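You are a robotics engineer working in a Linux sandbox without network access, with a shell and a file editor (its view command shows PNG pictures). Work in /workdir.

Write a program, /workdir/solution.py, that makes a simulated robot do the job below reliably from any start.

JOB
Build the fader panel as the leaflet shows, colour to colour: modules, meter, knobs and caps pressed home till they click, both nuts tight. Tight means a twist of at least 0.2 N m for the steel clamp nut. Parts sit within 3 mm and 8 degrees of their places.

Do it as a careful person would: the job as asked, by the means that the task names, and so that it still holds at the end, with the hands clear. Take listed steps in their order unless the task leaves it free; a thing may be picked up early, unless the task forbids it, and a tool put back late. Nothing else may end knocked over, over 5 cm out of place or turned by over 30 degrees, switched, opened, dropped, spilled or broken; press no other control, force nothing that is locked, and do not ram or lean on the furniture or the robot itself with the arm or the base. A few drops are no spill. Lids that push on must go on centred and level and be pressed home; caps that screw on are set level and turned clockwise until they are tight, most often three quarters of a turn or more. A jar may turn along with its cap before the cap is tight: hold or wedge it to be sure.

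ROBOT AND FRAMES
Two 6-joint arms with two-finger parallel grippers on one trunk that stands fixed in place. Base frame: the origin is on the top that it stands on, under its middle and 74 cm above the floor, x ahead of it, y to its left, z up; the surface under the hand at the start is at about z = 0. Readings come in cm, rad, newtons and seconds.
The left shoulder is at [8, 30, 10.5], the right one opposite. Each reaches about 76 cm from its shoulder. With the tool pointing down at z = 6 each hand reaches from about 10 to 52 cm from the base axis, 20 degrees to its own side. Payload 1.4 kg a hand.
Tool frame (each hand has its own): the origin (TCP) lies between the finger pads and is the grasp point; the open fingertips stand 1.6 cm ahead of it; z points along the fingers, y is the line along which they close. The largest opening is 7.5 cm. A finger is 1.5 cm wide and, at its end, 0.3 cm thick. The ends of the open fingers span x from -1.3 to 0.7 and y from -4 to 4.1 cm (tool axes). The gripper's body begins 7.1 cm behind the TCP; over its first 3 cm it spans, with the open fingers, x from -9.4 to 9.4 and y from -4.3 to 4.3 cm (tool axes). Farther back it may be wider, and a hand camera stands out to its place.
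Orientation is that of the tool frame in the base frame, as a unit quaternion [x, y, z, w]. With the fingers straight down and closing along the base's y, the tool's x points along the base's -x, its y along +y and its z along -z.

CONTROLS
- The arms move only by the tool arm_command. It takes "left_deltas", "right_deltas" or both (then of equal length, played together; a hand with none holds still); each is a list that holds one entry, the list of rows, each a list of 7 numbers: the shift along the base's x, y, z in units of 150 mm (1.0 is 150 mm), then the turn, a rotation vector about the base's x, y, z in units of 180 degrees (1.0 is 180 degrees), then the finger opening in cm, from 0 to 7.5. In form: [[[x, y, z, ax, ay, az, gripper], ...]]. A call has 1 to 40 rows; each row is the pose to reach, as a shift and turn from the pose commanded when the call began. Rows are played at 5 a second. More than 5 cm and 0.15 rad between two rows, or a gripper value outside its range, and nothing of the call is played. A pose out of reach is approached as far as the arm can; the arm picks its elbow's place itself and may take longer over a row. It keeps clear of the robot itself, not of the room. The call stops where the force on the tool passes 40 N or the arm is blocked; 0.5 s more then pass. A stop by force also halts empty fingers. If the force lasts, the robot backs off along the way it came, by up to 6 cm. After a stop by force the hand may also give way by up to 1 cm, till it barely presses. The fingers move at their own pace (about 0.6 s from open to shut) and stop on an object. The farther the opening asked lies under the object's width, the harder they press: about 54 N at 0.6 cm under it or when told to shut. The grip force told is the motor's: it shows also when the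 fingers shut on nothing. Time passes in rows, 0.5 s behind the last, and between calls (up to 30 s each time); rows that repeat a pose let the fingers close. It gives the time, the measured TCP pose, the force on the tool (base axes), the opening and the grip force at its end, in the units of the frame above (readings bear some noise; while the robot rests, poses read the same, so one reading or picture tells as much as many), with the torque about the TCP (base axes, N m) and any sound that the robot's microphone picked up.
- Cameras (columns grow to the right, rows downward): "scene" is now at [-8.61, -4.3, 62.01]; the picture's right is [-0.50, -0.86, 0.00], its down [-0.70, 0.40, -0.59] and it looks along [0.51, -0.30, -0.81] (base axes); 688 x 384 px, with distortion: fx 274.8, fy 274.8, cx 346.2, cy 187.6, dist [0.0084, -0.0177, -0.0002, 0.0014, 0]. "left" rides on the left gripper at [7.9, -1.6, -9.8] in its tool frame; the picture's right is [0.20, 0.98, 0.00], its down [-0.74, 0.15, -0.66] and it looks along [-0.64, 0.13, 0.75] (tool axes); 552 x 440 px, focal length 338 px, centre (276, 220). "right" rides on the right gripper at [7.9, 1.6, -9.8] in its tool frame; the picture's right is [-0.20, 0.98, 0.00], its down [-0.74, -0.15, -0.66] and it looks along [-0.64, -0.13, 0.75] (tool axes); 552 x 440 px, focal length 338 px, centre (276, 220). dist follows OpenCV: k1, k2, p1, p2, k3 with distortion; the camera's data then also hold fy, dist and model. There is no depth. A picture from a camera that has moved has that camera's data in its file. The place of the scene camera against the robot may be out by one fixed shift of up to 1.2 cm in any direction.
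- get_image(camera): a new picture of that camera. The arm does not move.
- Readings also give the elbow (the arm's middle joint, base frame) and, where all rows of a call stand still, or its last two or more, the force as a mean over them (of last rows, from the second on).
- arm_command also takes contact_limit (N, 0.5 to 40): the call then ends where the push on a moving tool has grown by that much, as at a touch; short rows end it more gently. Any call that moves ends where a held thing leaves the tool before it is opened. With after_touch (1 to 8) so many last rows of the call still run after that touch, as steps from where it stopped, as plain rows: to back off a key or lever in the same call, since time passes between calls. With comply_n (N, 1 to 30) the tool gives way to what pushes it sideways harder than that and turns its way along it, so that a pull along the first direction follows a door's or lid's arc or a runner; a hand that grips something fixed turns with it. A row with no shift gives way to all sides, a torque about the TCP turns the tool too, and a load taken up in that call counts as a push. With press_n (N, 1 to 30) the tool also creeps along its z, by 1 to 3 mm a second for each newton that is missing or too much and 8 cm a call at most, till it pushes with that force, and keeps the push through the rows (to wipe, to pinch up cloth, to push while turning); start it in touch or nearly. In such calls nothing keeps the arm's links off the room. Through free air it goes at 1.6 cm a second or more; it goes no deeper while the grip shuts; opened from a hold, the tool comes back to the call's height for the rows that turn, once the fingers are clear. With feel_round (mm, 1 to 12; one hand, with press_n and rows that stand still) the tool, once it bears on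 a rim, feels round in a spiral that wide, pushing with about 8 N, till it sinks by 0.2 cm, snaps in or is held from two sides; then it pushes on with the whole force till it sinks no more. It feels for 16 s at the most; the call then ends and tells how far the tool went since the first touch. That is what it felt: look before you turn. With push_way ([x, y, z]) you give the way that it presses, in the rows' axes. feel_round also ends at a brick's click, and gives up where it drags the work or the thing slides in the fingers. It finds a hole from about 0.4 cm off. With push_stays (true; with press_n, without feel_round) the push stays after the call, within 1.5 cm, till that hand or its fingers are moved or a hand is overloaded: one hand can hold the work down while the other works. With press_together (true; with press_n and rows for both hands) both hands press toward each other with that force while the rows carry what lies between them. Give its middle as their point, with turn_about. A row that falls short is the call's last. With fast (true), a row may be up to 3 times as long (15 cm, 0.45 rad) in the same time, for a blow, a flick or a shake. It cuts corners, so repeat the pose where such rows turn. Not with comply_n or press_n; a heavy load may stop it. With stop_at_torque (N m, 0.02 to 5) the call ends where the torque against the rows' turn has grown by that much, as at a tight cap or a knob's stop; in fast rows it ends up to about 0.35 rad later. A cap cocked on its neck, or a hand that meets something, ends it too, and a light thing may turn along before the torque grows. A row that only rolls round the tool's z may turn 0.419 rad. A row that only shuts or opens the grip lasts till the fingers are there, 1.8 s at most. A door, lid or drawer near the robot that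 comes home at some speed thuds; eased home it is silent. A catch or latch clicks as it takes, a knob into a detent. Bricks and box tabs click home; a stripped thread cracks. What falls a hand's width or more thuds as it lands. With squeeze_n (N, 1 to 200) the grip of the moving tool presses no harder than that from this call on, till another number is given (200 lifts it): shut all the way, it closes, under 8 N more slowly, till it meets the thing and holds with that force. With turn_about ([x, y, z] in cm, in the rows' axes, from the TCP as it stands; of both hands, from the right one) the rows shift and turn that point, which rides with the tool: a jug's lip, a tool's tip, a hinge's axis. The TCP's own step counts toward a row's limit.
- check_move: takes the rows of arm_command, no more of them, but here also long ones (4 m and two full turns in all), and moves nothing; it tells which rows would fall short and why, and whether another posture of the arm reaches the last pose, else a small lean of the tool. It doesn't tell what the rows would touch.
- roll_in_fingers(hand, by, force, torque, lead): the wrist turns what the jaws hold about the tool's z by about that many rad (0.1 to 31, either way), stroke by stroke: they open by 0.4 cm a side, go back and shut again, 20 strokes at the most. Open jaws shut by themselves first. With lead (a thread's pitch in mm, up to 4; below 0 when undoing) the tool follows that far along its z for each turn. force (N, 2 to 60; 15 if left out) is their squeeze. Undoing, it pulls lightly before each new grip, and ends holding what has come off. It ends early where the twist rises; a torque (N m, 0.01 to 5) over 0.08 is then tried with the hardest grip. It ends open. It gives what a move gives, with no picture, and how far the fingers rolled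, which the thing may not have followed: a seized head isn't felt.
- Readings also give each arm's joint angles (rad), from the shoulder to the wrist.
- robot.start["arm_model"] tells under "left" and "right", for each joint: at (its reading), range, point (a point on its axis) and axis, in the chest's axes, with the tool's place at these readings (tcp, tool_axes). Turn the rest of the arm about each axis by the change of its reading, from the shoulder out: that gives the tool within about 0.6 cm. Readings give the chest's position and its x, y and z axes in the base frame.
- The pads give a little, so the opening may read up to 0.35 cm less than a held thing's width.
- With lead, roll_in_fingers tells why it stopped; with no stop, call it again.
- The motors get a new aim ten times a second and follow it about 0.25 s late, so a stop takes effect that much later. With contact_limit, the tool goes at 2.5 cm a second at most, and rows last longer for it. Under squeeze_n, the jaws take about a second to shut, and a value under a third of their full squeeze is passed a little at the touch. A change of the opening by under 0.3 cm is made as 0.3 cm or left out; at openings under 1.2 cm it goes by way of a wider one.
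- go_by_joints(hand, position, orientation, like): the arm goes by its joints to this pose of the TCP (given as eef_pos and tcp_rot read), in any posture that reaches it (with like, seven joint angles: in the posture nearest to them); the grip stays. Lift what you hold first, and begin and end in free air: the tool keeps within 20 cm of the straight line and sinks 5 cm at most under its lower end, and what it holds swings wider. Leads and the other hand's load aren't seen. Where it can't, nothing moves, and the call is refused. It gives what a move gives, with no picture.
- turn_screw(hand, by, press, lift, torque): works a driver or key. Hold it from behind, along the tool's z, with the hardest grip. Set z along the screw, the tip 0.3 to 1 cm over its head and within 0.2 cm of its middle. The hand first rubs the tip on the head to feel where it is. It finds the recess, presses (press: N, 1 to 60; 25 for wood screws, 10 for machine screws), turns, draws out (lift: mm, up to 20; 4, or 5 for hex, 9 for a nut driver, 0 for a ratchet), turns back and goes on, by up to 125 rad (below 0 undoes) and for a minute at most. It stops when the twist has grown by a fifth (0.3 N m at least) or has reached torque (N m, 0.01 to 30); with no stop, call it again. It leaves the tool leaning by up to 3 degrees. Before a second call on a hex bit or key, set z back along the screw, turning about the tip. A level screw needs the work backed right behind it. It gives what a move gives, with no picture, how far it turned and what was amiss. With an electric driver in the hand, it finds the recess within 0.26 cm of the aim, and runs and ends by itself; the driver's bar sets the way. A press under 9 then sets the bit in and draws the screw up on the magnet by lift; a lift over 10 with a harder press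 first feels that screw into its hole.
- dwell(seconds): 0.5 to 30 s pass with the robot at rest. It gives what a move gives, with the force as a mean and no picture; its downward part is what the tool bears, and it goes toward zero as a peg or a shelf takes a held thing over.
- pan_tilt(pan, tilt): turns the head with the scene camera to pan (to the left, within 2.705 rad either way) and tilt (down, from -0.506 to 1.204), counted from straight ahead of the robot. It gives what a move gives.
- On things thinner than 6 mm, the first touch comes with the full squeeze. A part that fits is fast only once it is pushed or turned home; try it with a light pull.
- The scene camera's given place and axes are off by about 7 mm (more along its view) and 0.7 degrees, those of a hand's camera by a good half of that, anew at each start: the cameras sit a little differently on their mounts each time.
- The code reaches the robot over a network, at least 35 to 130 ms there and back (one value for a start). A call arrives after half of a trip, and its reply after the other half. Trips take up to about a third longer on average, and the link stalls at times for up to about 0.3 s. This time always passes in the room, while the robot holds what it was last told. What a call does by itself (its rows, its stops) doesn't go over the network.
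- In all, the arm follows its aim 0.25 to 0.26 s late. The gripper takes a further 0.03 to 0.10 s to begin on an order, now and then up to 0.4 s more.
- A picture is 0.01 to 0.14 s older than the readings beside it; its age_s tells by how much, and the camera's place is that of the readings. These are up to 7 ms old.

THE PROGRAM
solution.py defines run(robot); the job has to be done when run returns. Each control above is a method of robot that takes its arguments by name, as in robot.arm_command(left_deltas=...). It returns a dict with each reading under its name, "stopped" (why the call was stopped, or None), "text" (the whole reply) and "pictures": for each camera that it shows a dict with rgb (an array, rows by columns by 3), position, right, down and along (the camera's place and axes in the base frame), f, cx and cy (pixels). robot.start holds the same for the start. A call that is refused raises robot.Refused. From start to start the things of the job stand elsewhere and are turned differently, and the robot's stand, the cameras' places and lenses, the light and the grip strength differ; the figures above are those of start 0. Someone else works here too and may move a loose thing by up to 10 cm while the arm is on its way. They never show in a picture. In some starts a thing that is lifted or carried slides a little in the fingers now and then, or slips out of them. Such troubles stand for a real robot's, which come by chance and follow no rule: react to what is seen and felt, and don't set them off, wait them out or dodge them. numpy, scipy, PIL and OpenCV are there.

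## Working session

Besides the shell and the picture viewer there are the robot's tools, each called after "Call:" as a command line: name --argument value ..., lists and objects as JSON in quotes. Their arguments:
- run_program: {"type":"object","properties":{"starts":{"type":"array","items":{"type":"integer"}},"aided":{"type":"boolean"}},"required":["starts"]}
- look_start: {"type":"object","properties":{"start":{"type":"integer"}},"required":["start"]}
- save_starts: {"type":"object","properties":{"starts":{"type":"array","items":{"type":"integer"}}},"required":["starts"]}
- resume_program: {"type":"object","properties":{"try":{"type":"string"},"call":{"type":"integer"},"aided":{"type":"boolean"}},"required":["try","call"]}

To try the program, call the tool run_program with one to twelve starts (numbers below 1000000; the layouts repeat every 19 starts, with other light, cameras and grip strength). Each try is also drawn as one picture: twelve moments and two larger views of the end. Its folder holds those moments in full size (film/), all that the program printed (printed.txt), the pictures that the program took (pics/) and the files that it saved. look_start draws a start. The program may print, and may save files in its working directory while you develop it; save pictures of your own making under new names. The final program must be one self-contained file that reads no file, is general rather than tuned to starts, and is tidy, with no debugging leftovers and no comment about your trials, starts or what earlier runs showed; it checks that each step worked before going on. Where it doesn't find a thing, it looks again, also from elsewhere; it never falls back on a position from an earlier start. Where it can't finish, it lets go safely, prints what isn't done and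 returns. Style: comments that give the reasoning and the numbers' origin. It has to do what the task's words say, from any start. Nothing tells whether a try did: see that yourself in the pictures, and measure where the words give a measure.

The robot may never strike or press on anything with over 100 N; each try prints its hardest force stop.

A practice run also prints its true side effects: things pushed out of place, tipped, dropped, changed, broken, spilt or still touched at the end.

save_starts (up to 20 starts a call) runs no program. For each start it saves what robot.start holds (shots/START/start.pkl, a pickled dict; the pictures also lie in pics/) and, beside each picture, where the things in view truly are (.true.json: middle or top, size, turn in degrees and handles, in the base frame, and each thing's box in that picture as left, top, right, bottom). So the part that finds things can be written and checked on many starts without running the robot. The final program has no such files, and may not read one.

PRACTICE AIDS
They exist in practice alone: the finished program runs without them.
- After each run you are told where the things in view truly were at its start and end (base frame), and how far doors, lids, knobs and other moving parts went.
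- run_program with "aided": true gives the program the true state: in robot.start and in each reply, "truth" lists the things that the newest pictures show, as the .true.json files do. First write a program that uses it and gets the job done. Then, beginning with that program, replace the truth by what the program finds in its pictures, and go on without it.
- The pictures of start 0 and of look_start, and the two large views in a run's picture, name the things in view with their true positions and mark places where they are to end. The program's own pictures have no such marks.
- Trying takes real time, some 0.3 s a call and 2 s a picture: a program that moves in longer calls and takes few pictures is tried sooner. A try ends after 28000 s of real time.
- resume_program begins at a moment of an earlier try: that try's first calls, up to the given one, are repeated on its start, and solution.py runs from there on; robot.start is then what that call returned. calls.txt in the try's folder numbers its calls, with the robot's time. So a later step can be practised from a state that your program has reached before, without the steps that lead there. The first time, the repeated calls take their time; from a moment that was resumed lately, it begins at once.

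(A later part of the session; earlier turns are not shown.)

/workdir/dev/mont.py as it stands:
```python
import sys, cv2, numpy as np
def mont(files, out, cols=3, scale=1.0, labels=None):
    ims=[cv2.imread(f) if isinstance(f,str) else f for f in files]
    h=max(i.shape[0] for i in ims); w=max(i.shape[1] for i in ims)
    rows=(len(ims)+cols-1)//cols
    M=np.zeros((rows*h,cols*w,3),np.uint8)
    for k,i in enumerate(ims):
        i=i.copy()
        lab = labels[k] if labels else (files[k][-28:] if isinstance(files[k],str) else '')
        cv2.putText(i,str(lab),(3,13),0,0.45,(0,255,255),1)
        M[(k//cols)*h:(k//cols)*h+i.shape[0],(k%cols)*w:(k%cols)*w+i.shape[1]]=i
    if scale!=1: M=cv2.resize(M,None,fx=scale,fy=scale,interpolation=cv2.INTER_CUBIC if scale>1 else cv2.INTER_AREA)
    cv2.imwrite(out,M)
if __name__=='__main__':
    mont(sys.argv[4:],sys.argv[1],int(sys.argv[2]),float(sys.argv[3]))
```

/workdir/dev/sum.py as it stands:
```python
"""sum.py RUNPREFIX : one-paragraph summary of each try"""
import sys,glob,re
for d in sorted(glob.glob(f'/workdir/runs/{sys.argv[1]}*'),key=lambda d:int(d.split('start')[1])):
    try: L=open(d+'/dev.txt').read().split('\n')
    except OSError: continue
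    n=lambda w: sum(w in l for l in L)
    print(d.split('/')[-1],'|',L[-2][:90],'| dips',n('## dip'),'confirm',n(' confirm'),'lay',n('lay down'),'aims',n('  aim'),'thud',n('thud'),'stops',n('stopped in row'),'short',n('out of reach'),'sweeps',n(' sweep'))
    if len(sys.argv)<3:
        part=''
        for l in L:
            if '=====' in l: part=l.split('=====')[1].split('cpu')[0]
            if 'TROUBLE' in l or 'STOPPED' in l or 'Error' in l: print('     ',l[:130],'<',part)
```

```bash
cd /workdir; python3 dev/sum.py 029; cat runs/031_start8/dev.txt | head -60
```

```text
029_start0 | 1211 1415s UNDONE [] cpu 93 | dips 23 confirm 20 lay 4 aims 76 thud 0 stops 0 short 0 sweeps 0
      113 152s TROUBLE the yellow module has left the fingers <  yellow module 
      830 1015s TROUBLE the yellow knob sits too badly in the fingers <  yellow knob 
029_start1 | 2347 1241s UNDONE ['green knob', 'red fader cap', 'yellow fader cap', 'blue fader cap', 'g | dips 11 confirm 11 lay 0 aims 27 thud 0 stops 0 short 0 sweeps 0
      867 780s TROUBLE no sure way to take the blue knob <  blue knob 
      1163 821s TROUBLE no sure way to take the blue knob <  blue knob 
      1459 862s TROUBLE no sure way to take the blue knob <  blue knob 
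      1755 903s TROUBLE no sure way to take the blue knob <  blue knob 
      2051 944s TROUBLE no sure way to take the blue knob <  blue knob 
      2067 966s TROUBLE no sure way to take the green knob <  green knob 
      2083 984s TROUBLE no sure way to take the green knob <  green knob 
      2106 1010s TROUBLE no sure way to take the green knob <  green knob 
      2125 1033s TROUBLE no sure way to take the green knob <  green knob 
      2147 1058s TROUBLE no sure way to take the green knob <  green knob 
      2247 1114s TROUBLE no sure way to take the green knob <  green knob 
      2280 1155s TROUBLE no sure way to take the green knob <  green knob 
      2308 1189s TROUBLE no sure way to take the green knob <  green knob 
      2327 1211s TROUBLE no sure way to take the green knob <  green knob 
      2346 1234s TROUBLE no sure way to take the green knob <  green knob 
      2346 1234s STOPPED the leaflet's next step can't be begun Traceback (most recent call last): <  green knob 
029_start2 | 323 363s UNDONE ['nut', 'nut', 'red knob', 'yellow knob', 'blue knob', 'green knob', 'red  | dips 7 confirm 7 lay 0 aims 23 thud 0 stops 0 short 0 sweeps 0
      291 322s TROUBLE the fingers aren't on the nut <  screw 
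      300 333s TROUBLE the fingers aren't on the nut <  screw 
      310 345s TROUBLE the fingers aren't on the nut <  screw 
      319 357s TROUBLE the fingers aren't on the nut <  screw 
      322 360s STOPPED the fingers aren't on the nut Traceback (most recent call last): <  screw 
029_start3 | 1143 1586s UNDONE ['yellow keycap'] cpu 139 | dips 19 confirm 19 lay 3 aims 54 thud 0 stops 0 short 0 sweeps 0
      844 962s TROUBLE no sure way to take the yellow keycap <  yellow keycap 
      860 996s TROUBLE no sure way to take the yellow keycap <  yellow keycap 
      876 1020s TROUBLE no sure way to take the yellow keycap <  yellow keycap 
      892 1051s TROUBLE no sure way to take the yellow keycap <  yellow keycap 
      908 1084s TROUBLE no sure way to take the yellow keycap <  yellow keycap 
      995 1190s TROUBLE no sure way to take the yellow keycap <  yellow keycap 
      1046 1302s TROUBLE no sure way to take the yellow fader cap <  yellow keycap 
      1078 1389s TROUBLE no sure way to take the yellow fader cap <  yellow keycap 
      1110 1478s TROUBLE no sure way to take the yellow fader cap <  yellow keycap 
      1142 1582s TROUBLE no sure way to take the yellow fader cap <  yellow keycap 
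      1142 1582s STOPPED the leaflet's next step can't be begun Traceback (most recent call last): <  yellow keycap 
029_start4 | 785 1068s UNDONE ['nut', 'red knob', 'yellow knob', 'blue knob', 'green knob', 'red fader  | dips 16 confirm 8 lay 1 aims 49 thud 0 stops 1 short 0 sweeps 6
      388 490s TROUBLE the clamp bar is nowhere to be seen <  None clamp bar 
      480 679s TROUBLE the clamp bar is nowhere to be seen <  None clamp bar 
      550 755s TROUBLE the nut sits too badly in the fingers <  None nut 
      754 1027s TROUBLE the fingers aren't on the nut <  screw 
      763 1038s TROUBLE the fingers aren't on the nut <  screw 
      772 1047s TROUBLE the fingers aren't on the nut <  screw 
      781 1059s TROUBLE the fingers aren't on the nut <  screw 
      784 1063s STOPPED the fingers aren't on the nut Traceback (most recent call last): <  screw 
029_start5 | 1474 2548s UNDONE ['nut', 'red knob', 'yellow knob', 'blue knob', 'green knob', 'red fader | dips 16 confirm 9 lay 2 aims 41 thud 0 stops 0 short 14 sweeps 24
      467 587s TROUBLE the nut doesn't go in <  None nut 
      526 635s TROUBLE the nut doesn't go in <  None nut 
      556 666s TROUBLE the nut hasn't stayed in its place <  None nut 
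      647 869s TROUBLE the nut is nowhere to be seen <  None nut 
      797 1192s TROUBLE the nut is nowhere to be seen <  None nut 
      913 1421s TROUBLE the nut is nowhere to be seen <  None nut 
      1039 1670s TROUBLE the nut is nowhere to be seen <  None nut 
      1170 1926s TROUBLE the nut is nowhere to be seen <  None nut 
      1341 2281s TROUBLE the nut is nowhere to be seen <  None nut 
      1473 2544s TROUBLE the nut is nowhere to be seen <  None nut 
      1473 2544s STOPPED the leaflet's next step can't be begun Traceback (most recent call last): <  None nut 
029_start7 | 334 392s UNDONE ['nut', 'nut', 'red knob', 'yellow knob', 'blue knob', 'green knob', 'red  | dips 9 confirm 7 lay 0 aims 26 thud 0 stops 0 short 0 sweeps 0
      303 350s TROUBLE the fingers aren't on the nut <  screw 
      312 362s TROUBLE the fingers aren't on the nut <  screw 
      321 373s TROUBLE the fingers aren't on the nut <  screw 
      330 385s TROUBLE the fingers aren't on the nut <  screw 
      333 388s STOPPED the fingers aren't on the nut Traceback (most recent call last): <  screw 
029_start8 | 1522 1573s UNDONE [] cpu 111 | dips 38 confirm 20 lay 4 aims 105 thud 0 stops 0 short 0 sweeps 2
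      470 520s TROUBLE the clamp bar doesn't go in <  None clamp bar 
      486 537s TROUBLE the fingers didn't get the clamp bar as planned <  None clamp bar 
      858 1010s TROUBLE no sure way to take the red knob <  red knob 
      874 1034s TROUBLE no sure way to take the red knob <  red knob 
      890 1057s TROUBLE no sure way to take the red knob <  red knob 
      906 1080s TROUBLE no sure way to take the red knob <  red knob 
      922 1104s TROUBLE no sure way to take the red knob <  red knob 
      1064 1169s TROUBLE no sure way to take the blue knob <  blue knob 
239 299s t0 299.4
254 303s 0 0 0.78 [-0.68 -0.61 -1.13] [-1.38  1.53 -0.03] given [0. 0. 0.] [0. 0. 0.]
254 303s 0 1 0.75 [-0.82 -0.76 -1.11] [-1.74  1.85 -0.08] given [-0.38 -0.3  -0.59] [-0.98  1.29 -0.01]
254 303s 0 2 0.78 [-0.72 -0.64 -0.77] [-1.19  1.27 -0.02] given [-0.27 -0.22 -0.34] [-0.64  0.87 -0.01]
254 303s 0 3 0.8 [-0.63 -0.59 -0.11] [-0.69  0.51 -0.11] given [-0.22 -0.18  0.15] [-0.24  0.35 -0.  ]
254 303s 0 4 0.8 [-0.61 -0.57 -0.03] [-0.64  0.45 -0.01] given [-0.21 -0.18  0.17] [-0.21  0.32  0.  ]
254 303s 0 5 0.79 [-0.6  -0.58 -0.01] [-0.75  0.51 -0.04] given [-0.21 -0.18  0.17] [-0.22  0.31  0.  ]
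254 303s 0 6 0.8 [-0.62 -0.55 -0.05] [-0.57  0.47 -0.  ] given [-0.21 -0.18  0.17] [-0.21  0.31  0.  ]
254 303s 0 7 0.8 [-0.62 -0.56 -0.04] [-0.57  0.44 -0.01] given [-0.21 -0.18  0.17] [-0.21  0.31  0.01]
254 303s 0 8 0.79 [-0.62 -0.55 -0.05] [-0.55  0.46 -0.01] given [-0.21 -0.18  0.17] [-0.21  0.31  0.01]
254 303s 0 9 0.79 [-0.62 -0.55 -0.05] [-0.53  0.43 -0.02] given [-0.21 -0.18  0.17] [-0.21  0.31  0.01]
254 303s 0 10 0.79 [-0.62 -0.55 -0.05] [-0.53  0.44 -0.02] given [-0.22 -0.18  0.17] [-0.21  0.31  0.01]
254 303s 0 11 0.8 [-0.62 -0.55 -0.04] [-0.54  0.46 -0.01] given [-0.22 -0.18  0.17] [-0.21  0.31  0.01]
254 303s 0 12 0.8 [-0.62 -0.56 -0.03] [-0.59  0.45 -0.  ] given [-0.22 -0.18  0.17] [-0.21  0.31  0.01]
254 303s 0 13 0.8 [-0.62 -0.55 -0.04] [-0.56  0.48 -0.  ] given [-0.22 -0.18  0.17] [-0.21  0.31  0.01]
254 303s end 302.7 [ 0. -5.  7. 13.  0.  0.]
255 305s t0 305.1
270 308s 1 0 0.87 [0.76 0.82 1.26] [ 1.21 -1.05  0.06] given [0. 0. 0.] [0. 0. 0.]
270 308s 1 1 0.85 [1.02 1.01 0.71] [ 1.35 -1.61 -0.36] given [ 0.15  0.11 -0.75] [-0.48  0.32 -0.27]
270 308s 1 2 0.84 [1.16 1.09 0.45] [ 1.79 -2.   -0.51] given [ 0.18  0.15 -1.07] [-0.71  0.47 -0.38]
270 308s 1 3 0.84 [1.22 1.15 0.87] [ 2.61 -2.96 -0.57] given [ 0.22  0.15 -0.64] [-0.24 -0.05 -0.42]
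270 308s 1 4 0.84 [1.28 1.2  1.07] [ 3.09 -3.43 -0.54] given [ 0.41  0.35 -0.23] [ 0.59 -0.89 -0.44]
270 308s 1 5 0.83 [1.13 1.06 0.68] [ 2.68 -3.   -0.57] given [ 0.47  0.41 -0.18] [ 0.8  -1.05 -0.46]
270 308s 1 6 0.85 [1.09 1.02 0.61] [ 2.56 -2.91 -0.59] given [0.65 0.57 0.12] [ 1.28 -1.51 -0.48]
270 308s 1 7 0.84 [0.88 0.83 0.29] [ 2.   -2.38 -0.63] given [0.64 0.57 0.12] [ 1.27 -1.5  -0.48]
270 308s 1 8 0.84 [ 0.63  0.61 -0.14] [ 1.24 -1.62 -0.59] given [0.63 0.55 0.09] [ 1.21 -1.45 -0.48]
270 308s 1 9 0.85 [ 0.5   0.47 -0.36] [ 0.92 -1.25 -0.61] given [ 0.53  0.49 -0.09] [ 0.97 -1.22 -0.47]
270 308s 1 10 0.85 [ 0.49  0.47 -0.36] [ 0.92 -1.26 -0.62] given [ 0.52  0.49 -0.09] [ 0.97 -1.22 -0.47]
270 308s 1 11 0.85 [ 0.49  0.47 -0.36] [ 0.93 -1.25 -0.61] given [ 0.52  0.49 -0.09] [ 0.97 -1.22 -0.47]
270 308s 1 12 0.85 [ 0.5   0.47 -0.36] [ 0.92 -1.23 -0.61] given [ 0.52  0.49 -0.09] [ 0.97 -1.22 -0.47]
270 308s 1 13 0.85 [ 0.49  0.47 -0.36] [ 0.92 -1.25 -0.61] given [ 0.52  0.49 -0.09] [ 0.97 -1.21 -0.47]
270 308s end 308.3 [  0.   7.   4. -36.   5.  11.]
270 308s UNDONE ['clamp bar', 'nut', 'nut', 'red knob', 'yellow knob', 'blue knob', 'green knob', 'red fader cap', 'yellow fader cap', 'blue fader cap', 'green fader cap', 'red keycap', 'yellow keycap', 'blue keycap', 'green keycap', 'tightening the nuts'] cpu 4
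```

```bash
cd /workdir; cat dev/t_m.py dev/t_still.py dev/v.py; sed -n 1,140p runs/029_start0/dev.txt | cut -c1-220
```

```text
import sys,pickle; sys.path[:0]=['/workdir/dev','/workdir/src']
import numpy as np
np.set_printoptions(precision=3,suppress=True,linewidth=200)
run,a,b=sys.argv[1],int(sys.argv[2]),int(sys.argv[3])
with open(f'/workdir/runs/{run}/moves.pkl','rb') as f:
    while True:
        try: m=pickle.load(f)
        except EOFError: break
        if a<=m['n']<=b: print(m['n'],m['hand'],len(m['aims']),'aim',m['aims'][-1],'q1',m['q1'],'lead',m['aims'][-1]-m['q1'],m['force'],m['stopped'],m['o'])
import sys; sys.path[:0]=['/workdir/dev','/workdir/src']
from v import *
np.set_printoptions(precision=2,suppress=True,linewidth=200)
for run in sys.argv[1:]:
    st=pickle.load(open(f'/workdir/shots/{run.split("start")[1]}/start.pkl','rb'))
    L=looks(run); F=files(run); rec={'left':[],'right':[]}
    ch={h:Chain(st,h) for h in rec}
    for n,l in L.items():
        d=json.load(open(F[n][:-4]+'.json'))
        G=pose(d['position'],Rotation.from_matrix(np.c_[d['right'],d['down'],d['along']]).as_matrix())
        rec[l['hand']].append((n,inverse(ch[l['hand']].forward(l['q']))@G,d.get('age_s')))
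    for h,r in rec.items():
        if not r: continue
        v=np.array([gap(r[0][1],x[1]) for x in r]); v-=np.median(v,axis=0)
        a=np.linalg.norm(v[:,:3],axis=1); b=np.linalg.norm(v[:,3:],axis=1)/DEG
        print(run,h,len(r),'pos',np.percentile(a,[50,90,99]),'ang',np.percentile(b,[50,90,99]))
        print('   ',[(r[i][0],round(a[i],2),round(b[i],1)) for i in range(len(r)) if b[i]>0.5 or a[i]>0.35])
"""v.py RUN n1,n2,.. [half scale cols] [o]  -> view/a.png ; crops round the TCP, turned upright; o = overlay"""
import sys,glob,json,pickle; sys.path[:0]=['/workdir/dev','/workdir/src']
from j_job import *
from mont import mont
from tools import draw
KINDS={k.name:k for k in (MODULE,METER,BAR,NUT,KNOB,FADER,KEY)}
def looks(run):
    out={}
    with open(f'/workdir/runs/{run}/looks.pkl','rb') as f:
        while True:
            try: l=pickle.load(f); out[l['n']]=l
            except EOFError: return out
@functools.lru_cache(None)
def files(run):
    ns=[int(l.split()[0]) for l in open(f'/workdir/runs/{run}/calls.txt') if 'get_image' in l]
    fs=sorted((f for f in glob.glob(f'/workdir/runs/{run}/pics/*.png') if '/000_' not in f),key=lambda f:int(f.split('/')[-1].split('_')[0]))
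    return dict(zip(ns[::-1],fs[::-1]))
def picture(run,n,l=None):
    f=files(run)[n]; d=json.load(open(f[:-4]+'.json')); d['rgb']=cv2.imread(f)[...,::-1]
    p=Picture(d,f[:-4].split('_')[-1])
    if l: p.camera=l['camera']; p.blockers=[s.moved(inverse(l['mount'])) for s in gripper_solids(l['opening'])]
    return p
if __name__=='__main__':
    run=sys.argv[1]; ns=[int(v) for v in sys.argv[2].split(',')]; h,s,cols=(int(sys.argv[3]),float(sys.argv[4]),int(sys.argv[5])) if len(sys.argv)>5 else (0,1,3)
    ov=sys.argv[-1]=='o'; L=looks(run); ims=[]
    for n in ns:
        l=L.get(n); p=picture(run,n,l); im=p.rgb[...,::-1]; im=np.clip((im/max(120,np.percentile(im,99)))**.7*255,0,255).astype(np.uint8)
        im=cv2.resize(im,None,fx=s,fy=s,interpolation=cv2.INTER_CUBIC)
        if ov and l:
            if l['load']: draw(p,KINDS[l['load'][0]].shapes[l['load'][1]],inverse(l['mount'])@l['load'][2],im,s=s)
            for k,c,T,seated,d in l['things']:
                if not seated: draw(p,KINDS[k].shapes[c],inverse(p.camera)@T,im,s=s,col=(255,0,255))
        if h: H=int(h*s); u,v=int(276*s),int(200*s); im=im[v-H:v+H,u-H:u+H]
        ims.append(cv2.rotate(im,cv2.ROTATE_180) if p.name!='scene' else im)
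    mont(ims,'/workdir/view/a.png',cols,1,ns)
5 6s    fingers 7.5 0.87
7 9s    look left 0.86 544 1.8 [-1.14 -1.45 -0.69] [ 1.93 -1.02 -2.55]
9 12s    look left 0.92 476 2.9 [0.2  0.22 0.24] [-0.58 -0.99  0.2 ]
10 12s    fingers 5.01 0.84
12 16s    look left 0.88 533 5.0 [ 0.32  0.17 -0.4 ] [ 0.42  0.05 -0.08]
13 16s    fingers 3.0 0.81
15 18s    look left 0.91 583 5.2 [0.22 0.3  0.05] [0.39 0.17 0.29]
16 18s    fingers 1.79 0.8
18 21s    look left 0.92 623 4.1 [-0.02 -0.09  0.23] [-0.45 -0.5  -0.29]
18 21s calibrated left [-0.27 -0.13 -0.09] [ 0.53  0.12  0.09  0.42  0.28 -1.86] [-0.55 -1.34 -0.62]
21 27s    look left free 0.0 0
23 30s    look left 0.59 102 2.0 [0.14 0.06 0.06] [-0.04 -0.13  0.14]
25 34s    look left free 0.0 0
27 36s    look left free 0.0 0
29 38s    look left 0.82 174 3.5 [0.15 0.02 0.13] [-0.22 -0.16  0.31]
31 40s    look left free 0.0 0
33 43s    look left free 0.66 52
34 43s    fingers 7.5 0.88
37 50s    look right 0.93 634 2.5 [-0.56 -2.5  -0.42] [-5.07  1.63  4.4 ]
39 54s    look right 0.95 446 2.4 [ 0.29 -0.08  0.18] [ 0.46 -0.21 -0.24]
40 54s    fingers 5.01 0.77
42 58s    look right 0.96 415 2.1 [ 0.11 -0.04 -0.  ] [-0.1   0.01  0.1 ]
43 58s    fingers 3.0 0.85
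45 62s    look right 0.97 466 4.2 [0.26 0.16 0.08] [ 0.68 -0.44  0.  ]
46 62s    fingers 1.79 0.73
48 65s    look right 0.94 414 2.3 [-0.07 -0.1   0.01] [-0.31  0.06 -0.08]
48 65s calibrated right [ 0.21 -0.01 -0.49] [-0.11  0.01  1.07  3.21  2.47 -4.46] [ 0.49 -0.63 -0.48]
51 69s    look right free 0.99 13
53 75s    look right 0.9 107 4.3 [0.12 0.28 0.2 ] [ 0.34 -0.32 -0.02]
55 77s    look right 0.92 561 2.8 [-0.03 -0.05  0.06] [ 0.11  0.14 -0.19]
57 81s    look right free 0.0 0
59 89s    look right free 0.0 0
61 96s    look right 0.93 227 1.3 [-0.03 -0.03  0.02] [-0.04  0.01  0.03]
63 100s    look right free 0.0 0
65 104s    look right free 0.0 0
67 107s    look right 0.95 276 1.9 [-0.02  0.07  0.05] [ 0.06 -0.05  0.17]
69 110s    look right free 0.0 0
69 110s survey [('meter', [30.8, -55.0, 2.7], 0.17), ('blue module', [28.6, 10.2, 3.1], 0.08), ('clamp bar', [45.4, -15.0, 2.2], 0.1), ('green module', [28.6, 2.2, 3.1], 0.12), ('red module', [28.3, -38.0, 3.1], 0.13), (
69 110s ===== red module cpu 16
69 110s  plan red module [ 28.28 -37.97   3.05] 0 0.13 True ('right', True, 0.3, 0, 4.15)
71 114s    look right 0.97 87 2.7 [ 0.08 -0.11  0.03] [-0.09 -0.15 -0.18]
71 114s  plan red module [ 25.32 -37.77   3.08] 0 0.09 True ('right', True, 0.0, 0, 4.15)
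73 116s    look right 0.98 106 1.4 [0.05 0.02 0.01] [ 0.1  -0.06 -0.01]
73 116s  plan red module [ 25.25 -37.76   3.13] 0 0.07 True ('right', True, 0.0, 0, 4.15)
74 118s  at pick [-0.01 -0.07 -0.01] [ 0.1 -0.5  1.7]
75 119s  gripped 2.54 2.55
77 120s    look right 0.97 117 2.3 [-0.03  0.04 -0.08] [ 0.13  0.19 -0.06] load 0.79 [0.11 0.02 0.94] [-0.08  0.42 -0.19]
79 125s    look right 0.84 262 4.2 [-0.12  0.09 -0.14] [-0.11  0.25  0.3 ] load 0.84 [0.11 0.02 0.93] [-0.25  0.39 -0.19]
79 125s   aim 7.6 0.55 [-0.47  0.53] [-0.14  1.6   0.45]
84 128s    look right 0.88 251 2.4 [-0.09  0.04 -0.05] [-0.11  0.15  0.18] load 0.8 [0.12 0.03 0.92] [ 0.05  0.47 -0.17]
84 128s   aim 1.3 0.47 [-0.02 -0.11] [-1.81 -0.1  -0.1 ]
89 131s    look right 0.85 253 1.9 [-0.06 -0.02  0.02] [-0.1   0.04  0.08] load 0.8 [0.13 0.03 0.92] [-0.05  0.6  -0.17]
89 131s   aim 0.9 0.56 [ 0.07 -0.03] [-1.51 -0.3  -0.08]
91 132s    look right 0.83 246 0.3 [-0.06  0.03  0.05] [-0.11  0.11  0.12] load 0.84 [0.12 0.02 0.93] [-0.13 -0.04 -0.16]
91 132s  ## dip module [ 0.08  0.01 -0.11] 0.03 [-1.54 -0.72 -0.03] [-2.5 -0.8  1.5] 0.0
93 133s    look right 0.85 251 0.9 [-0.01  0.03  0.03] [ 0.01 -0.04  0.07] load 0.79 [0.12 0.02 0.92] [-0.07  0.08 -0.13]
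93 133s   aim 1.0 0.45 [0.09 0.  ] [-1.48 -0.74 -0.09]
95 135s    look right 0.82 245 0.2 [-0.01  0.03 -0.02] [-0.09  0.04  0.11] load 0.83 [0.12 0.02 0.93] [-0.16 -0.54 -0.16]
95 135s  ## dip module [-0.03 -0.05 -0.43] -0.3 [-1.86 -0.56 -0.01] [-1.8 -1.3 -0.9] 0.0
98 137s    look right 0.83 212 0.4 [-0.08 -0.01  0.02] [-0.1   0.23  0.16] load 0.82 [0.12 0.02 0.93] [-0.24 -0.52 -0.17]
98 137s  ## slid module [-0.04 -0.02  0.14] 0.21 [0.23 0.42 0.31] [0.8 1.7 5.9]
99 138s   press 13 [-0.3  0.7 15.4]
100 139s    ! arm_command None ['heard: snap']
100 139s   press 20 [ 0.2  2.  20.9]
102 140s    look right 0.8 228 0.4 [-0.09  0.04  0.08] [0.02 0.2  0.11] load 0.82 [0.12 0.02 0.93] [-0.23 -0.3  -0.09]
102 140s  ## home module right [-0.05  0.    0.04] 0.08 [0.03 0.29 0.22] cam [-0.01 -0.02 -0.06] 0.0
106 143s    look right 0.7 351 1.9 [-0.01  0.05  0.01] [ 0.03 -0.02  0.18]
106 143s  confirm red module 0.95 148 [-0.02  0.01  0.01] [0.32 0.1  0.2 ]
106 143s ===== yellow module cpu 18
106 143s  plan yellow module [ 28.26 -45.94   3.12] 0 0.15 True ('right', True, 0.0, 0, 4.15)
108 147s    look right free 0.99 28
108 147s  plan yellow module [ 28.26 -45.92   3.21] 0 0.11 True ('right', True, 0.0, 0, 4.15)
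111 150s  at pick [-0.12  0.04  0.01] [-0.8 -0.2  0.5]
112 151s  gripped 2.54 2.55
113 152s TROUBLE the yellow module has left the fingers
113 152s  inspect [ 29.65 -45.83   1.  ]
115 154s    look right free 0.99 60
115 154s  plan yellow module [ 28.66 -45.86   3.2 ] 0 0.1 True ('right', True, 0.1, 0, 4.15)
117 156s    look right free 0.99 29
117 156s  plan yellow module [ 28.64 -45.86   3.18] 0 0.1 True ('right', True, 0.0, 0, 4.15)
121 160s  at pick [ 0.11 -0.09 -0.06] [ 1.  -0.4 -0.4]
122 161s  gripped 2.54 2.55
124 162s    look right free 0.99 19 load 0.79 [0.2  0.02 0.82] [0.11 0.25 0.09]
126 167s    look right 0.9 352 2.2 [-0.05  0.03  0.04] [-0.06  0.05  0.09] load 0.84 [0.2  0.02 0.83] [0.   0.17 0.07]
126 167s   aim 5.3 0.96 [-0.29  0.38] [-0.22  2.09  0.39]
131 170s    look right 0.91 338 1.6 [-0.04 -0.05 -0.03] [-0.12  0.12  0.02] load 0.8 [0.21 0.02 0.82] [0.13 0.4  0.11]
131 170s   aim 1.7 0.68 [-0.06 -0.14] [-1.14  0.29 -0.14]
133 171s    look right 0.91 338 2.1 [-0.01 -0.08 -0.02] [-0.15  0.08  0.02] load 0.8 [0.2  0.02 0.83] [0.2  0.18 0.08]
133 171s   aim 1.4 0.66 [ 0.11 -0.08] [-0.99 -0.34  0.03]
135 172s    look right 0.91 338 2.3 [ 0.02 -0.07  0.01] [-0.14  0.01  0.02] load 0.79 [0.21 0.02 0.83] [0.17 0.21 0.08]
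135 172s   aim 1.1 0.66 [ 0.09 -0.03] [-0.77 -0.27  0.15]
137 173s    look right 0.85 341 0.2 [ 0.02 -0.   -0.04] [-0.09  0.13 -0.03] load 0.85 [0.21 0.02 0.82] [-0.14 -0.22  0.06]
137 173s  ## dip module [-0.08 -0.04 -0.66] -0.54 [-1.15  0.66  0.07] [-0.6 -0.6 -1.4] 0.0
140 175s    look right 0.81 337 0.4 [-0.07  0.03  0.08] [0.   0.26 0.07] load 0.84 [0.21 0.02 0.82] [-0.06 -0.18  0.08]
140 175s  ## slid module [0.01 0.01 0.15] 0.17 [-0.14 -0.09  0.34] [-1.   0.5  5.2]
141 176s   press 13 [ 0.2  1.5 16.4]
142 177s    ! arm_command None ['heard: snap']
142 177s   press 20 [-2.3  1.9 19.2]
144 178s    look right 0.83 333 0.4 [-0.02  0.06  0.09] [0.04 0.11 0.12] load 0.82 [0.21 0.02 0.81] [-0.25  0.3   0.13]
144 178s  ## home module right [-0.04  0.01  0.04] 0.09 [-0.    0.37  0.32] cam [-0.   -0.   -0.06] 0.0
148 181s    look right 0.79 444 2.1 [-0.09  0.   -0.01] [-0.07  0.17  0.08]
148 181s  confirm yellow module 0.94 148 [-0.03  0.02  0.03] [0.32 0.17 0.36]
148 181s ===== blue module cpu 19
148 181s  plan blue module [28.63 10.25  3.05] 0 0.08 True ('right', True, 0.9, 12, 4.15)
150 184s    look right 0.87 119 2.2 [-0.08  0.01 -0.12] [-0.08  0.14  0.02]
150 184s  plan blue module [28.64 10.13  3.1 ] 0 0.07 True ('right', True, 0.9, 12, 4.15)
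154 188s  at pick [-0.01  0.2   0.2 ] [-1.6 -2.5 -2.4]
155 189s  gripped 2.54 2.55
157 191s    look right 0.85 128 3.3 [ 0.   -0.14  0.05] [-0.17  0.02 -0.07] load 0.87 [0.33 0.   1.35] [-0.11  0.07 -0.1 ]
159 194s    look right 0.87 431 4.3 [ 0.15  0.02 -0.05] [ 0.08 -0.11 -0.1 ] load 0.82 [0.34 0.01 1.35] [ 0.21  0.12 -0.13]
159 194s   aim 3.8 0.74 [-0.35 -0.07] [-1.05  2.25 -0.27]
164 198s    look right 0.87 415 1.1 [-0.01  0.01  0.04] [0.04 0.   0.01] load 0.86 [0.32 0.01 1.35] [ 0.04 -0.15 -0.11]
164 198s   aim 1.6 0.74 [-0.14 -0.  ] [-0.01  0.14 -0.35]
169 201s    look right 0.87 426 1.5 [ 0.01 -0.03 -0.03] [-0.    0.06 -0.11] load 0.84 [0.33 0.01 1.34] [ 0.1   0.23 -0.08]
169 201s   aim 1.7 0.54 [-0.1  -0.13] [-0.4   0.36 -0.04]
172 203s    look right 0.88 420 2.0 [ 0.04 -0.06  0.01] [-0.01 -0.02 -0.16] load 0.86 [0.33 0.01 1.35] [ 0.15  0.13 -0.11]
172 203s   aim 0.6 0.79 [ 0.01 -0.06] [-0.31  0.04 -0.02]
174 204s    look right 0.83 447 0.3 [-0.02 -0.03  0.  ] [ 0.05  0.24 -0.11] load 0.87 [0.32 0.01 1.36] [ 0.03 -0.15 -0.1 ]
174 204s  ## dip module [-0.1  -0.03 -0.75] -0.57 [-0.67  1.22  0.08] [-1.5 -0.3 -1.4] 0.0
177 206s    look right 0.78 472 0.3 [0.01 0.02 0.06] [ 0.07  0.18 -0.02] load 0.87 [0.33 0.01 1.36] [ 0.09 -0.   -0.1 ]
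177 206s  ## slid module [-0.05  0.02  0.15] 0.15 [0.02 0.03 0.06] [-0.2  0.7  4.5]
178 207s   press 13 [ 0.4  1.9 11.8]
179 208s   press 20 [-0.1  2.2 18.6]
180 209s    ! arm_command None ['heard: snap']
180 209s   press 27 [ 0.1  3.4 24.4]
182 210s    look right 0.78 471 0.3 [-0.03 -0.01  0.07] [ 0.06  0.1  -0.12] load 0.86 [0.32 0.02 1.33] [-0.37  0.33  0.18]
182 210s  ## home module right [-0.05  0.01  0.04] 0.08 [0.17 0.26 0.06] cam [ 0.   -0.   -0.06] 0.0
186 213s    look right 0.77 532 2.1 [-0.07  0.03  0.02] [-0.03  0.08  0.12]
186 213s  confirm blue module 0.95 141 [-0.02  0.02  0.02] [0.37 0.12 0.07]
186 213s ===== green module cpu 21
186 213s  plan green module [28.6   2.1   3.06] 0 0.15 True ('right', True, 0.0, 0, 4.15)
188 216s    look right 0.84 372 1.5 [-0.01 -0.02 -0.06] [-0.13  0.01  0.05]
188 216s  plan green module [28.46  2.14  3.19] 0 0.12 True ('right', True, 0.0, 0, 4.15)
192 220s  at pick [ 0.11  0.11 -0.34] [2.  2.4 0. ]
193 221s  gripped 2.54 2.55
195 222s    look right 0.88 376 3.9 [ 0.06 -0.    0.17] [ 0.07 -0.29 -0.02] load 0.78 [0.08 0.02 0.73] [-0.02  0.29 -0.06]
197 226s    look right 0.86 467 1.6 [-0.01  0.02  0.05] [ 0.03 -0.01  0.04] load 0.77 [0.09 0.03 0.76] [ 0.14 -1.4   0.05]
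197 226s   aim 2.4 0.91 [ 0.03 -0.21] [-1.23 -0.04 -0.23]
202 230s    look right 0.86 480 0.8 [0.01 0.02 0.  ] [ 0.05 -0.01  0.03] load 0.79 [0.1  0.03 0.76] [ 0.13 -1.36  0.06]
202 230s   aim 0.2 0.61 [0.   0.02] [-0.5   0.09  0.01]
```

```bash
cd /workdir; awk '$1>=560 && $1<=870' runs/029_start1/dev.txt | cut -c1-170 | tail -32; echo; awk '$1>=2051 && $1<=2070' runs/029_start1/dev.txt | cut -c1-170 | head -8; echo; awk '$1>=2147 && $1<=2250' runs/029_start1/dev.txt | cut -c1-170 | head -20
```

```text
571 719s   aim 5.1 0.12 [-0.19  0.24] [ 1.24  0.33 -0.28]
576 723s    look left 0.67 789 2.5 [-0.03 -0.05 -0.09] [ 0.11 -0.03 -0.12] load 0.94 [ 0.13 -0.04  0.98] [-0.14 -2.48  0.07]
576 723s   aim 1.2 0.03 [-0.05  0.06] [ 0.48 -0.51 -0.39]
581 726s    look left 0.67 802 1.7 [-0.04 -0.04 -0.07] [ 0.07  0.02 -0.08] load 0.91 [ 0.12 -0.04  0.97] [-0.13 -4.41  0.08]
581 726s   aim 1.1 0.42 [ 0.03 -0.06] [-1.07 -1.92 -0.4 ]
583 728s    look left 0.67 791 0.3 [0.02 0.04 0.06] [ 0.06 -0.08  0.07] load 0.91 [ 0.11 -0.04  0.98] [-0.12 -4.54  0.07]
583 728s  ## dip knob [-0.04  0.02  0.07] 0.07 [-1.06 -2.01 -0.38] [0.3 0.2 1.4] 0.0
584 729s    ! arm_command None ['heard: snap']
585 729s    look left 0.65 760 1.0 [ 0.05 -0.1   0.31] [-0.38 -0.3   0.12] load 0.92 [ 0.16 -0.04  0.91] [-0.08 -4.64  0.05]
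585 729s  ## firm knob [-0.1   0.07 -0.71] -0.71 [-0.49 -1.57 -0.4 ] [-3.5  3.2  8.1]
587 730s    look left 0.64 765 0.8 [-0.03 -0.01  0.19] [ 0.36 -0.43  0.22] load 0.92 [ 0.16 -0.05  0.91] [-0.07 -4.68  0.05]
587 730s  ## home knob left [-0.12  0.09  0.21] 0.21 [-0.08 -1.92 -0.29] cam [-0.    0.08 -0.24] 0.0
591 734s    look left 0.72 870 1.7 [-0.08 -0.04  0.01] [-0.05  0.01 -0.06]
591 734s  confirm yellow knob 0.98 56 [-0.03  0.01  0.07] [-0.32 -0.57 -0.03]
591 734s ===== blue knob cpu 39
605 734s  plan blue knob [ 15.71 -23.76   0.76] 0 0.25 False ('right', True, 2.1, 0, 2.3)
608 744s    look right 0.82 320 1.2 [ 0.04 -0.01  0.02] [ 0.03 -0.09 -0.04]
643 744s  plan blue knob [ 15.71 -23.76   0.76] 0 0.25 False ('right', True, 1.8, 0, 2.3)
645 749s    look right 0.82 319 2.7 [0.1  0.02 0.05] [ 0.01 -0.16  0.03]
680 749s  plan blue knob [ 15.71 -23.76   0.76] 0 0.25 False ('right', True, 1.8, 0, 2.3)
682 754s    look right 0.85 319 1.1 [ 0.02 -0.02 -0.  ] [-0.04 -0.01 -0.07]
717 754s  plan blue knob [ 15.71 -23.76   0.76] 0 0.25 False ('right', True, 1.8, 0, 2.3)
719 759s    look right 0.83 310 0.8 [ 0.01 -0.02  0.02] [-0.02 -0.02  0.01]
754 759s  plan blue knob [ 15.71 -23.76   0.76] 0 0.25 False ('right', True, 1.8, 0, 2.3)
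756 765s    look right 0.85 329 1.0 [0.02 0.01 0.03] [ 0.03 -0.06 -0.01]
791 765s  plan blue knob [ 15.71 -23.76   0.76] 0 0.25 False ('right', True, 1.8, 0, 2.3)
793 770s    look right 0.83 319 0.8 [ 0.02 -0.    0.01] [-0.01 -0.02  0.04]
828 770s  plan blue knob [ 15.71 -23.76   0.76] 0 0.25 False ('right', True, 1.8, 0, 2.3)
830 775s    look right 0.82 312 0.6 [ 0.01 -0.01  0.01] [-0.01 -0.01 -0.04]
865 775s  plan blue knob [ 15.71 -23.76   0.76] 0 0.25 False ('right', True, 1.8, 0, 2.3)
867 780s    look right 0.84 329 1.5 [-0.01  0.04  0.01] [0.07 0.   0.08]
867 780s TROUBLE no sure way to take the blue knob

2051 944s    look right 0.83 317 0.8 [0.01 0.02 0.01] [ 0.02 -0.03  0.05]
2051 944s TROUBLE no sure way to take the blue knob
2051 944s ===== green knob cpu 70
2051 944s  plan green knob [43.66  9.62  1.76] 0 0.12 True ('right', True, 2.3, 18, 3.2)
2053 951s    look right free 0.83 33
2053 951s  plan green knob [43.38  9.66  1.78] 0 0.18 True ('right', True, 1.6, 12, 3.2)
2055 953s    look right free 0.89 25
2055 953s  plan green knob [43.38  9.66  1.78] 0 0.18 True ('right', True, 1.6, 12, 3.2)

2147 1058s    look right free 0.86 20
2147 1058s TROUBLE no sure way to take the green knob
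2147 1058s ===== blue knob cpu 81
2177 1058s  plan blue knob [ 15.71 -23.76   0.76] 0 0.25 False ('right', True, 2.1, 0, 2.3)
2179 1066s    look right 0.84 270 1.4 [-0.04  0.01 -0.01] [0.01 0.08 0.04]
2200 1066s  plan blue knob [ 15.63 -23.66   0.87] 0 0.1 True ('right', True, 1.0, 0, 2.7)
2204 1072s  at pick [0.17 0.17 0.01] [-0.4 -0.7 -0.8]
2205 1073s  gripped 1.48 1.6
2207 1074s    look right 0.83 487 2.0 [-0.01  0.06  0.01] [ 0.14 -0.04  0.01] load 0.88 [0.16 0.01 1.07] [ 0.03  0.11 -0.  ]
2209 1077s    look right 0.83 932 1.4 [-0.04  0.05  0.03] [0.01 0.01 0.09] load 0.9 [0.16 0.02 1.07] [-0.   -0.02  0.  ]
2209 1077s   aim 2.8 1.18 [-0.13 -0.11] [-1.23  2.2   0.29]
2214 1080s    look right 0.82 891 1.1 [-0.   -0.04 -0.03] [-0.09  0.06  0.01] load 0.91 [0.16 0.02 1.06] [-0.07 -0.19  0.  ]
2214 1080s   aim 0.6 0.35 [-0.02 -0.03] [-0.46  1.3   0.03]
2216 1082s    look right 0.82 871 0.2 [-0.03 -0.05  0.05] [-0.02  0.05 -0.03] load 0.91 [0.16 0.02 1.05] [ 0.05 -0.62  0.  ]
2216 1082s  ## dip knob [ 0.01  0.   -0.1 ] -0.1 [-0.34  1.73  0.15] [-3.7 -1.2  2.7] 0.06
2217 1083s    ! arm_command None ['heard: snap']
2218 1083s    look right 0.8 803 0.6 [ 0.   -0.18  0.01] [-0.3   0.01 -0.13] load 0.92 [0.16 0.02 1.04] [ 0.11 -0.69  0.  ]
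2218 1083s  ## firm knob [ 0.    0.05 -0.87] -0.87 [-0.05  1.5   0.17] [ 2.6  0.4 12.2]
2220 1084s    look right 0.8 804 0.3 [-0.01 -0.08  0.03] [-0.03  0.12 -0.06] load 0.95 [0.17 0.02 1.04] [ 0.15 -0.65  0.  ]
2220 1084s  ## home knob right [-0.    0.04 -0.02] -0.02 [0.06 1.16 0.16] cam [0.01 0.02 0.04] 0.06
```

```bash
cd /workdir; awk '$1>=825 && $1<=862' runs/029_start3/dev.txt | cut -c1-170 | grep -v look; echo; awk '$1>=840 && $1<=860' runs/029_start8/dev.txt | cut -c1-170 | head -8; grep -h "  nut " runs/029_start0/dev.txt | cut -c1-80
```

```text
827 926s  confirm red keycap 0.98 55 [ 0.02  0.02 -0.02] [ 0.13 -0.12  0.76]
827 926s ===== yellow keycap cpu 58
827 926s  plan yellow keycap [ 49.62 -63.29   1.55] 43 0.32 False ('right', False, 9.3, 27, 2.5999999999999996)
830 936s  plan yellow keycap [ 49.71 -63.59   1.49] 44 0.27 False ('right', False, 9.7, 34, 2.5999999999999996)
832 941s  plan yellow keycap [ 49.99 -63.26   1.27] 43 0.28 True ('right', False, 9.0, 28, 3.0)
834 947s  plan yellow keycap [ 49.99 -63.26   1.27] 43 0.28 True ('right', False, 8.9, 28, 3.0)
836 950s  plan yellow keycap [ 49.99 -63.26   1.27] 43 0.28 True ('right', False, 8.9, 28, 3.0)
838 952s  plan yellow keycap [ 49.99 -63.26   1.27] 43 0.28 True ('right', False, 8.9, 28, 3.0)
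840 955s  plan yellow keycap [ 49.99 -63.26   1.27] 43 0.28 True ('right', False, 8.9, 28, 3.0)
842 958s  plan yellow keycap [ 49.58 -63.18   1.47] 43 0.21 False ('right', False, 9.3, 28, 2.5999999999999996)
844 962s TROUBLE no sure way to take the yellow keycap
844 962s  plan yellow keycap [ 50.34 -63.16   1.24] 41 0.35 False ('right', False, 9.4, 31, 3.5)
846 966s  plan yellow keycap [ 49.51 -62.92   1.54] 136 0.29 False ('right', False, 22.0, 29, 3.5)
848 971s  plan yellow keycap [ 50.57 -63.15   1.19] 38 0.26 False ('right', False, 8.9, 30, 3.5)
850 975s  plan yellow keycap [ 49.85 -63.47   1.26] 43 0.24 False ('right', False, 8.6, 28, 3.5)
852 979s  plan yellow keycap [ 50.01 -63.21   1.25] 42 0.24 True ('right', False, 8.5, 27, 3.5)
854 982s  plan yellow keycap [ 49.62 -63.03   1.48] 135 0.27 True ('right', False, 22.2, 34, 3.0)
856 987s  plan yellow keycap [ 49.41 -62.88   1.57] 140 0.35 False ('right', False, 22.8, 39, 2.5999999999999996)
858 991s  plan yellow keycap [ 50.23 -62.98   1.23] 139 0.38 False ('right', False, 22.9, 36, 3.5)
860 996s TROUBLE no sure way to take the yellow keycap
860 996s  plan yellow keycap [ 49.87 -63.58   1.27] 43 0.27 False ('right', False, 9.0, 28, 3.0)
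862 1001s  plan yellow keycap [ 49.87 -63.58   1.27] 43 0.27 False ('right', False, 9.0, 28, 3.0)

841 984s    look right free 0.0 0
844 984s  plan red knob [ 16.01 -43.79   0.96] 90 0.29 False ('right', False, 20.7, 12, 2.76)
846 992s    look right free 0.0 0
846 992s  plan red knob [ 15.95 -43.61   0.86] 90 0.29 True ('right', False, 21.6, 6, 2.36)
848 996s    look right free 0.0 0
848 996s  plan red knob [ 15.95 -43.61   0.86] 90 0.29 True ('right', False, 21.5, 6, 2.36)
850 998s    look right free 0.0 0
850 998s  plan red knob [ 15.95 -43.61   0.86] 90 0.29 True ('right', False, 21.5, 6, 2.36)
310 343s   nut 0.8 0.61 0.61 [-0.11 -0.19  0.75]
316 352s   nut 0.84 0.61 0.59 [-0.17 -0.28  0.61]
322 361s   nut 0.79 0.59 0.57 [-0.22 -0.38  0.75]
328 370s   nut 0.26 0.56 0.55 [-0.19 -0.35  0.69]
334 379s   nut 0.84 0.56 0.54 [-0.25 -0.47  0.77]
340 387s   nut 0.84 0.53 0.51 [-0.13 -0.35  0.74]
346 394s   nut 0.82 0.5 0.5 [-0.18 -0.41  0.74]
353 402s   nut 0.84 0.51 0.48 [-0.08 -0.44  0.93]
359 409s   nut 0.83 0.47 0.46 [-0.16 -0.4   0.94]
365 416s   nut 0.81 0.44 0.44 [-0.03 -0.4   0.89]
371 424s   nut 0.85 0.43 0.42 [-0.11 -0.4   0.96]
377 431s   nut 0.83 0.41 0.4 [ 0.01 -0.09  1.05]
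384 439s   nut 0.77 0.39 0.38 [ 0.02 -0.16  0.93]
390 446s   nut 0.83 0.37 0.36 [-0.08 -0.25  1.07]
396 453s   nut 0.85 0.35 0.34 [-0.09 -0.27  1.07]
402 461s   nut 0.83 0.33 0.32 [-0.06 -0.29  1.04]
408 468s   nut 0.85 0.31 0.3 [-0.19 -0.37  0.96]
414 475s   nut 0.81 0.3 0.28 [-0.08 -0.45  1.05]
420 482s   nut 0.8 0.28 0.26 [-0.05 -0.43  1.14]
426 489s   nut 0.8 0.25 0.25 [ 0.   -0.16  1.11]
432 497s   nut 0.82 0.24 0.23 [-0.08 -0.47  1.09]
524 648s   nut 0.69 0.61 0.6 [-0.01 -0.02  0.55]
529 657s   nut 0.74 0.6 0.58 [ 0.04 -0.35  0.67]
535 667s   nut 0.73 0.57 0.56 [ 0.1  -0.27  0.66]
541 677s   nut 0.74 0.53 0.53 [ 0.1  -0.32  0.67]
548 686s   nut 0.71 0.52 0.5 [ 0.07 -0.19  0.72]
554 693s   nut 0.72 0.5 0.48 [ 0.05 -0.29  0.66]
560 701s   nut 0.69 0.46 0.46 [ 0.1  -0.39  0.75]
566 708s   nut 0.72 0.43 0.43 [ 0.11 -0.2   0.77]
572 716s   nut 0.73 0.41 0.4 [ 0.16 -0.28  0.71]
578 724s   nut 0.71 0.37 0.37 [ 0.16 -0.34  0.81]
584 731s   nut 0.7 0.36 0.34 [ 0.12 -0.31  0.82]
590 739s   nut 0.7 0.32 0.32 [ 0.05 -0.22  0.9 ]
596 747s   nut 0.7 0.29 0.29 [-0.01 -0.33  0.94]
602 754s   nut 0.72 0.27 0.26 [ 0.15 -0.29  0.86]
608 762s   nut 0.69 0.24 0.23 [ 0.17 -0.3   0.9 ]
614 770s   nut 0.74 0.21 0.21 [ 0.17 -0.26  1.01]
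624 780s   nut 0.72 0.19 0.19 [ 0.21 -0.33  1.  ]
634 790s   nut 0.7 0.16 0.16 [ 0.07 -0.23  1.09]
643 800s   nut 0.72 0.13 0.14 [ 0.16 -0.43  1.11]
653 810s   nut 0.69 0.12 0.12 [ 0.09 -0.26  1.14]
664 821s   nut 0.7 0.09 0.09 [ 0.13 -0.39  1.09]
680 840s   nut 0.83 0.21 0.2 [ 0.1  -0.06  1.03]
689 849s   nut 0.75 0.19 0.18 [-0.06 -0.    1.05]
699 859s   nut 0.82 0.18 0.16 [-0.27 -0.38  1.06]
713 872s   nut 0.8 0.15 0.14 [-0.19 -0.53  0.99]
726 884s   nut 0.66 0.06 0.0 [0.09 0.05 1.14]
```

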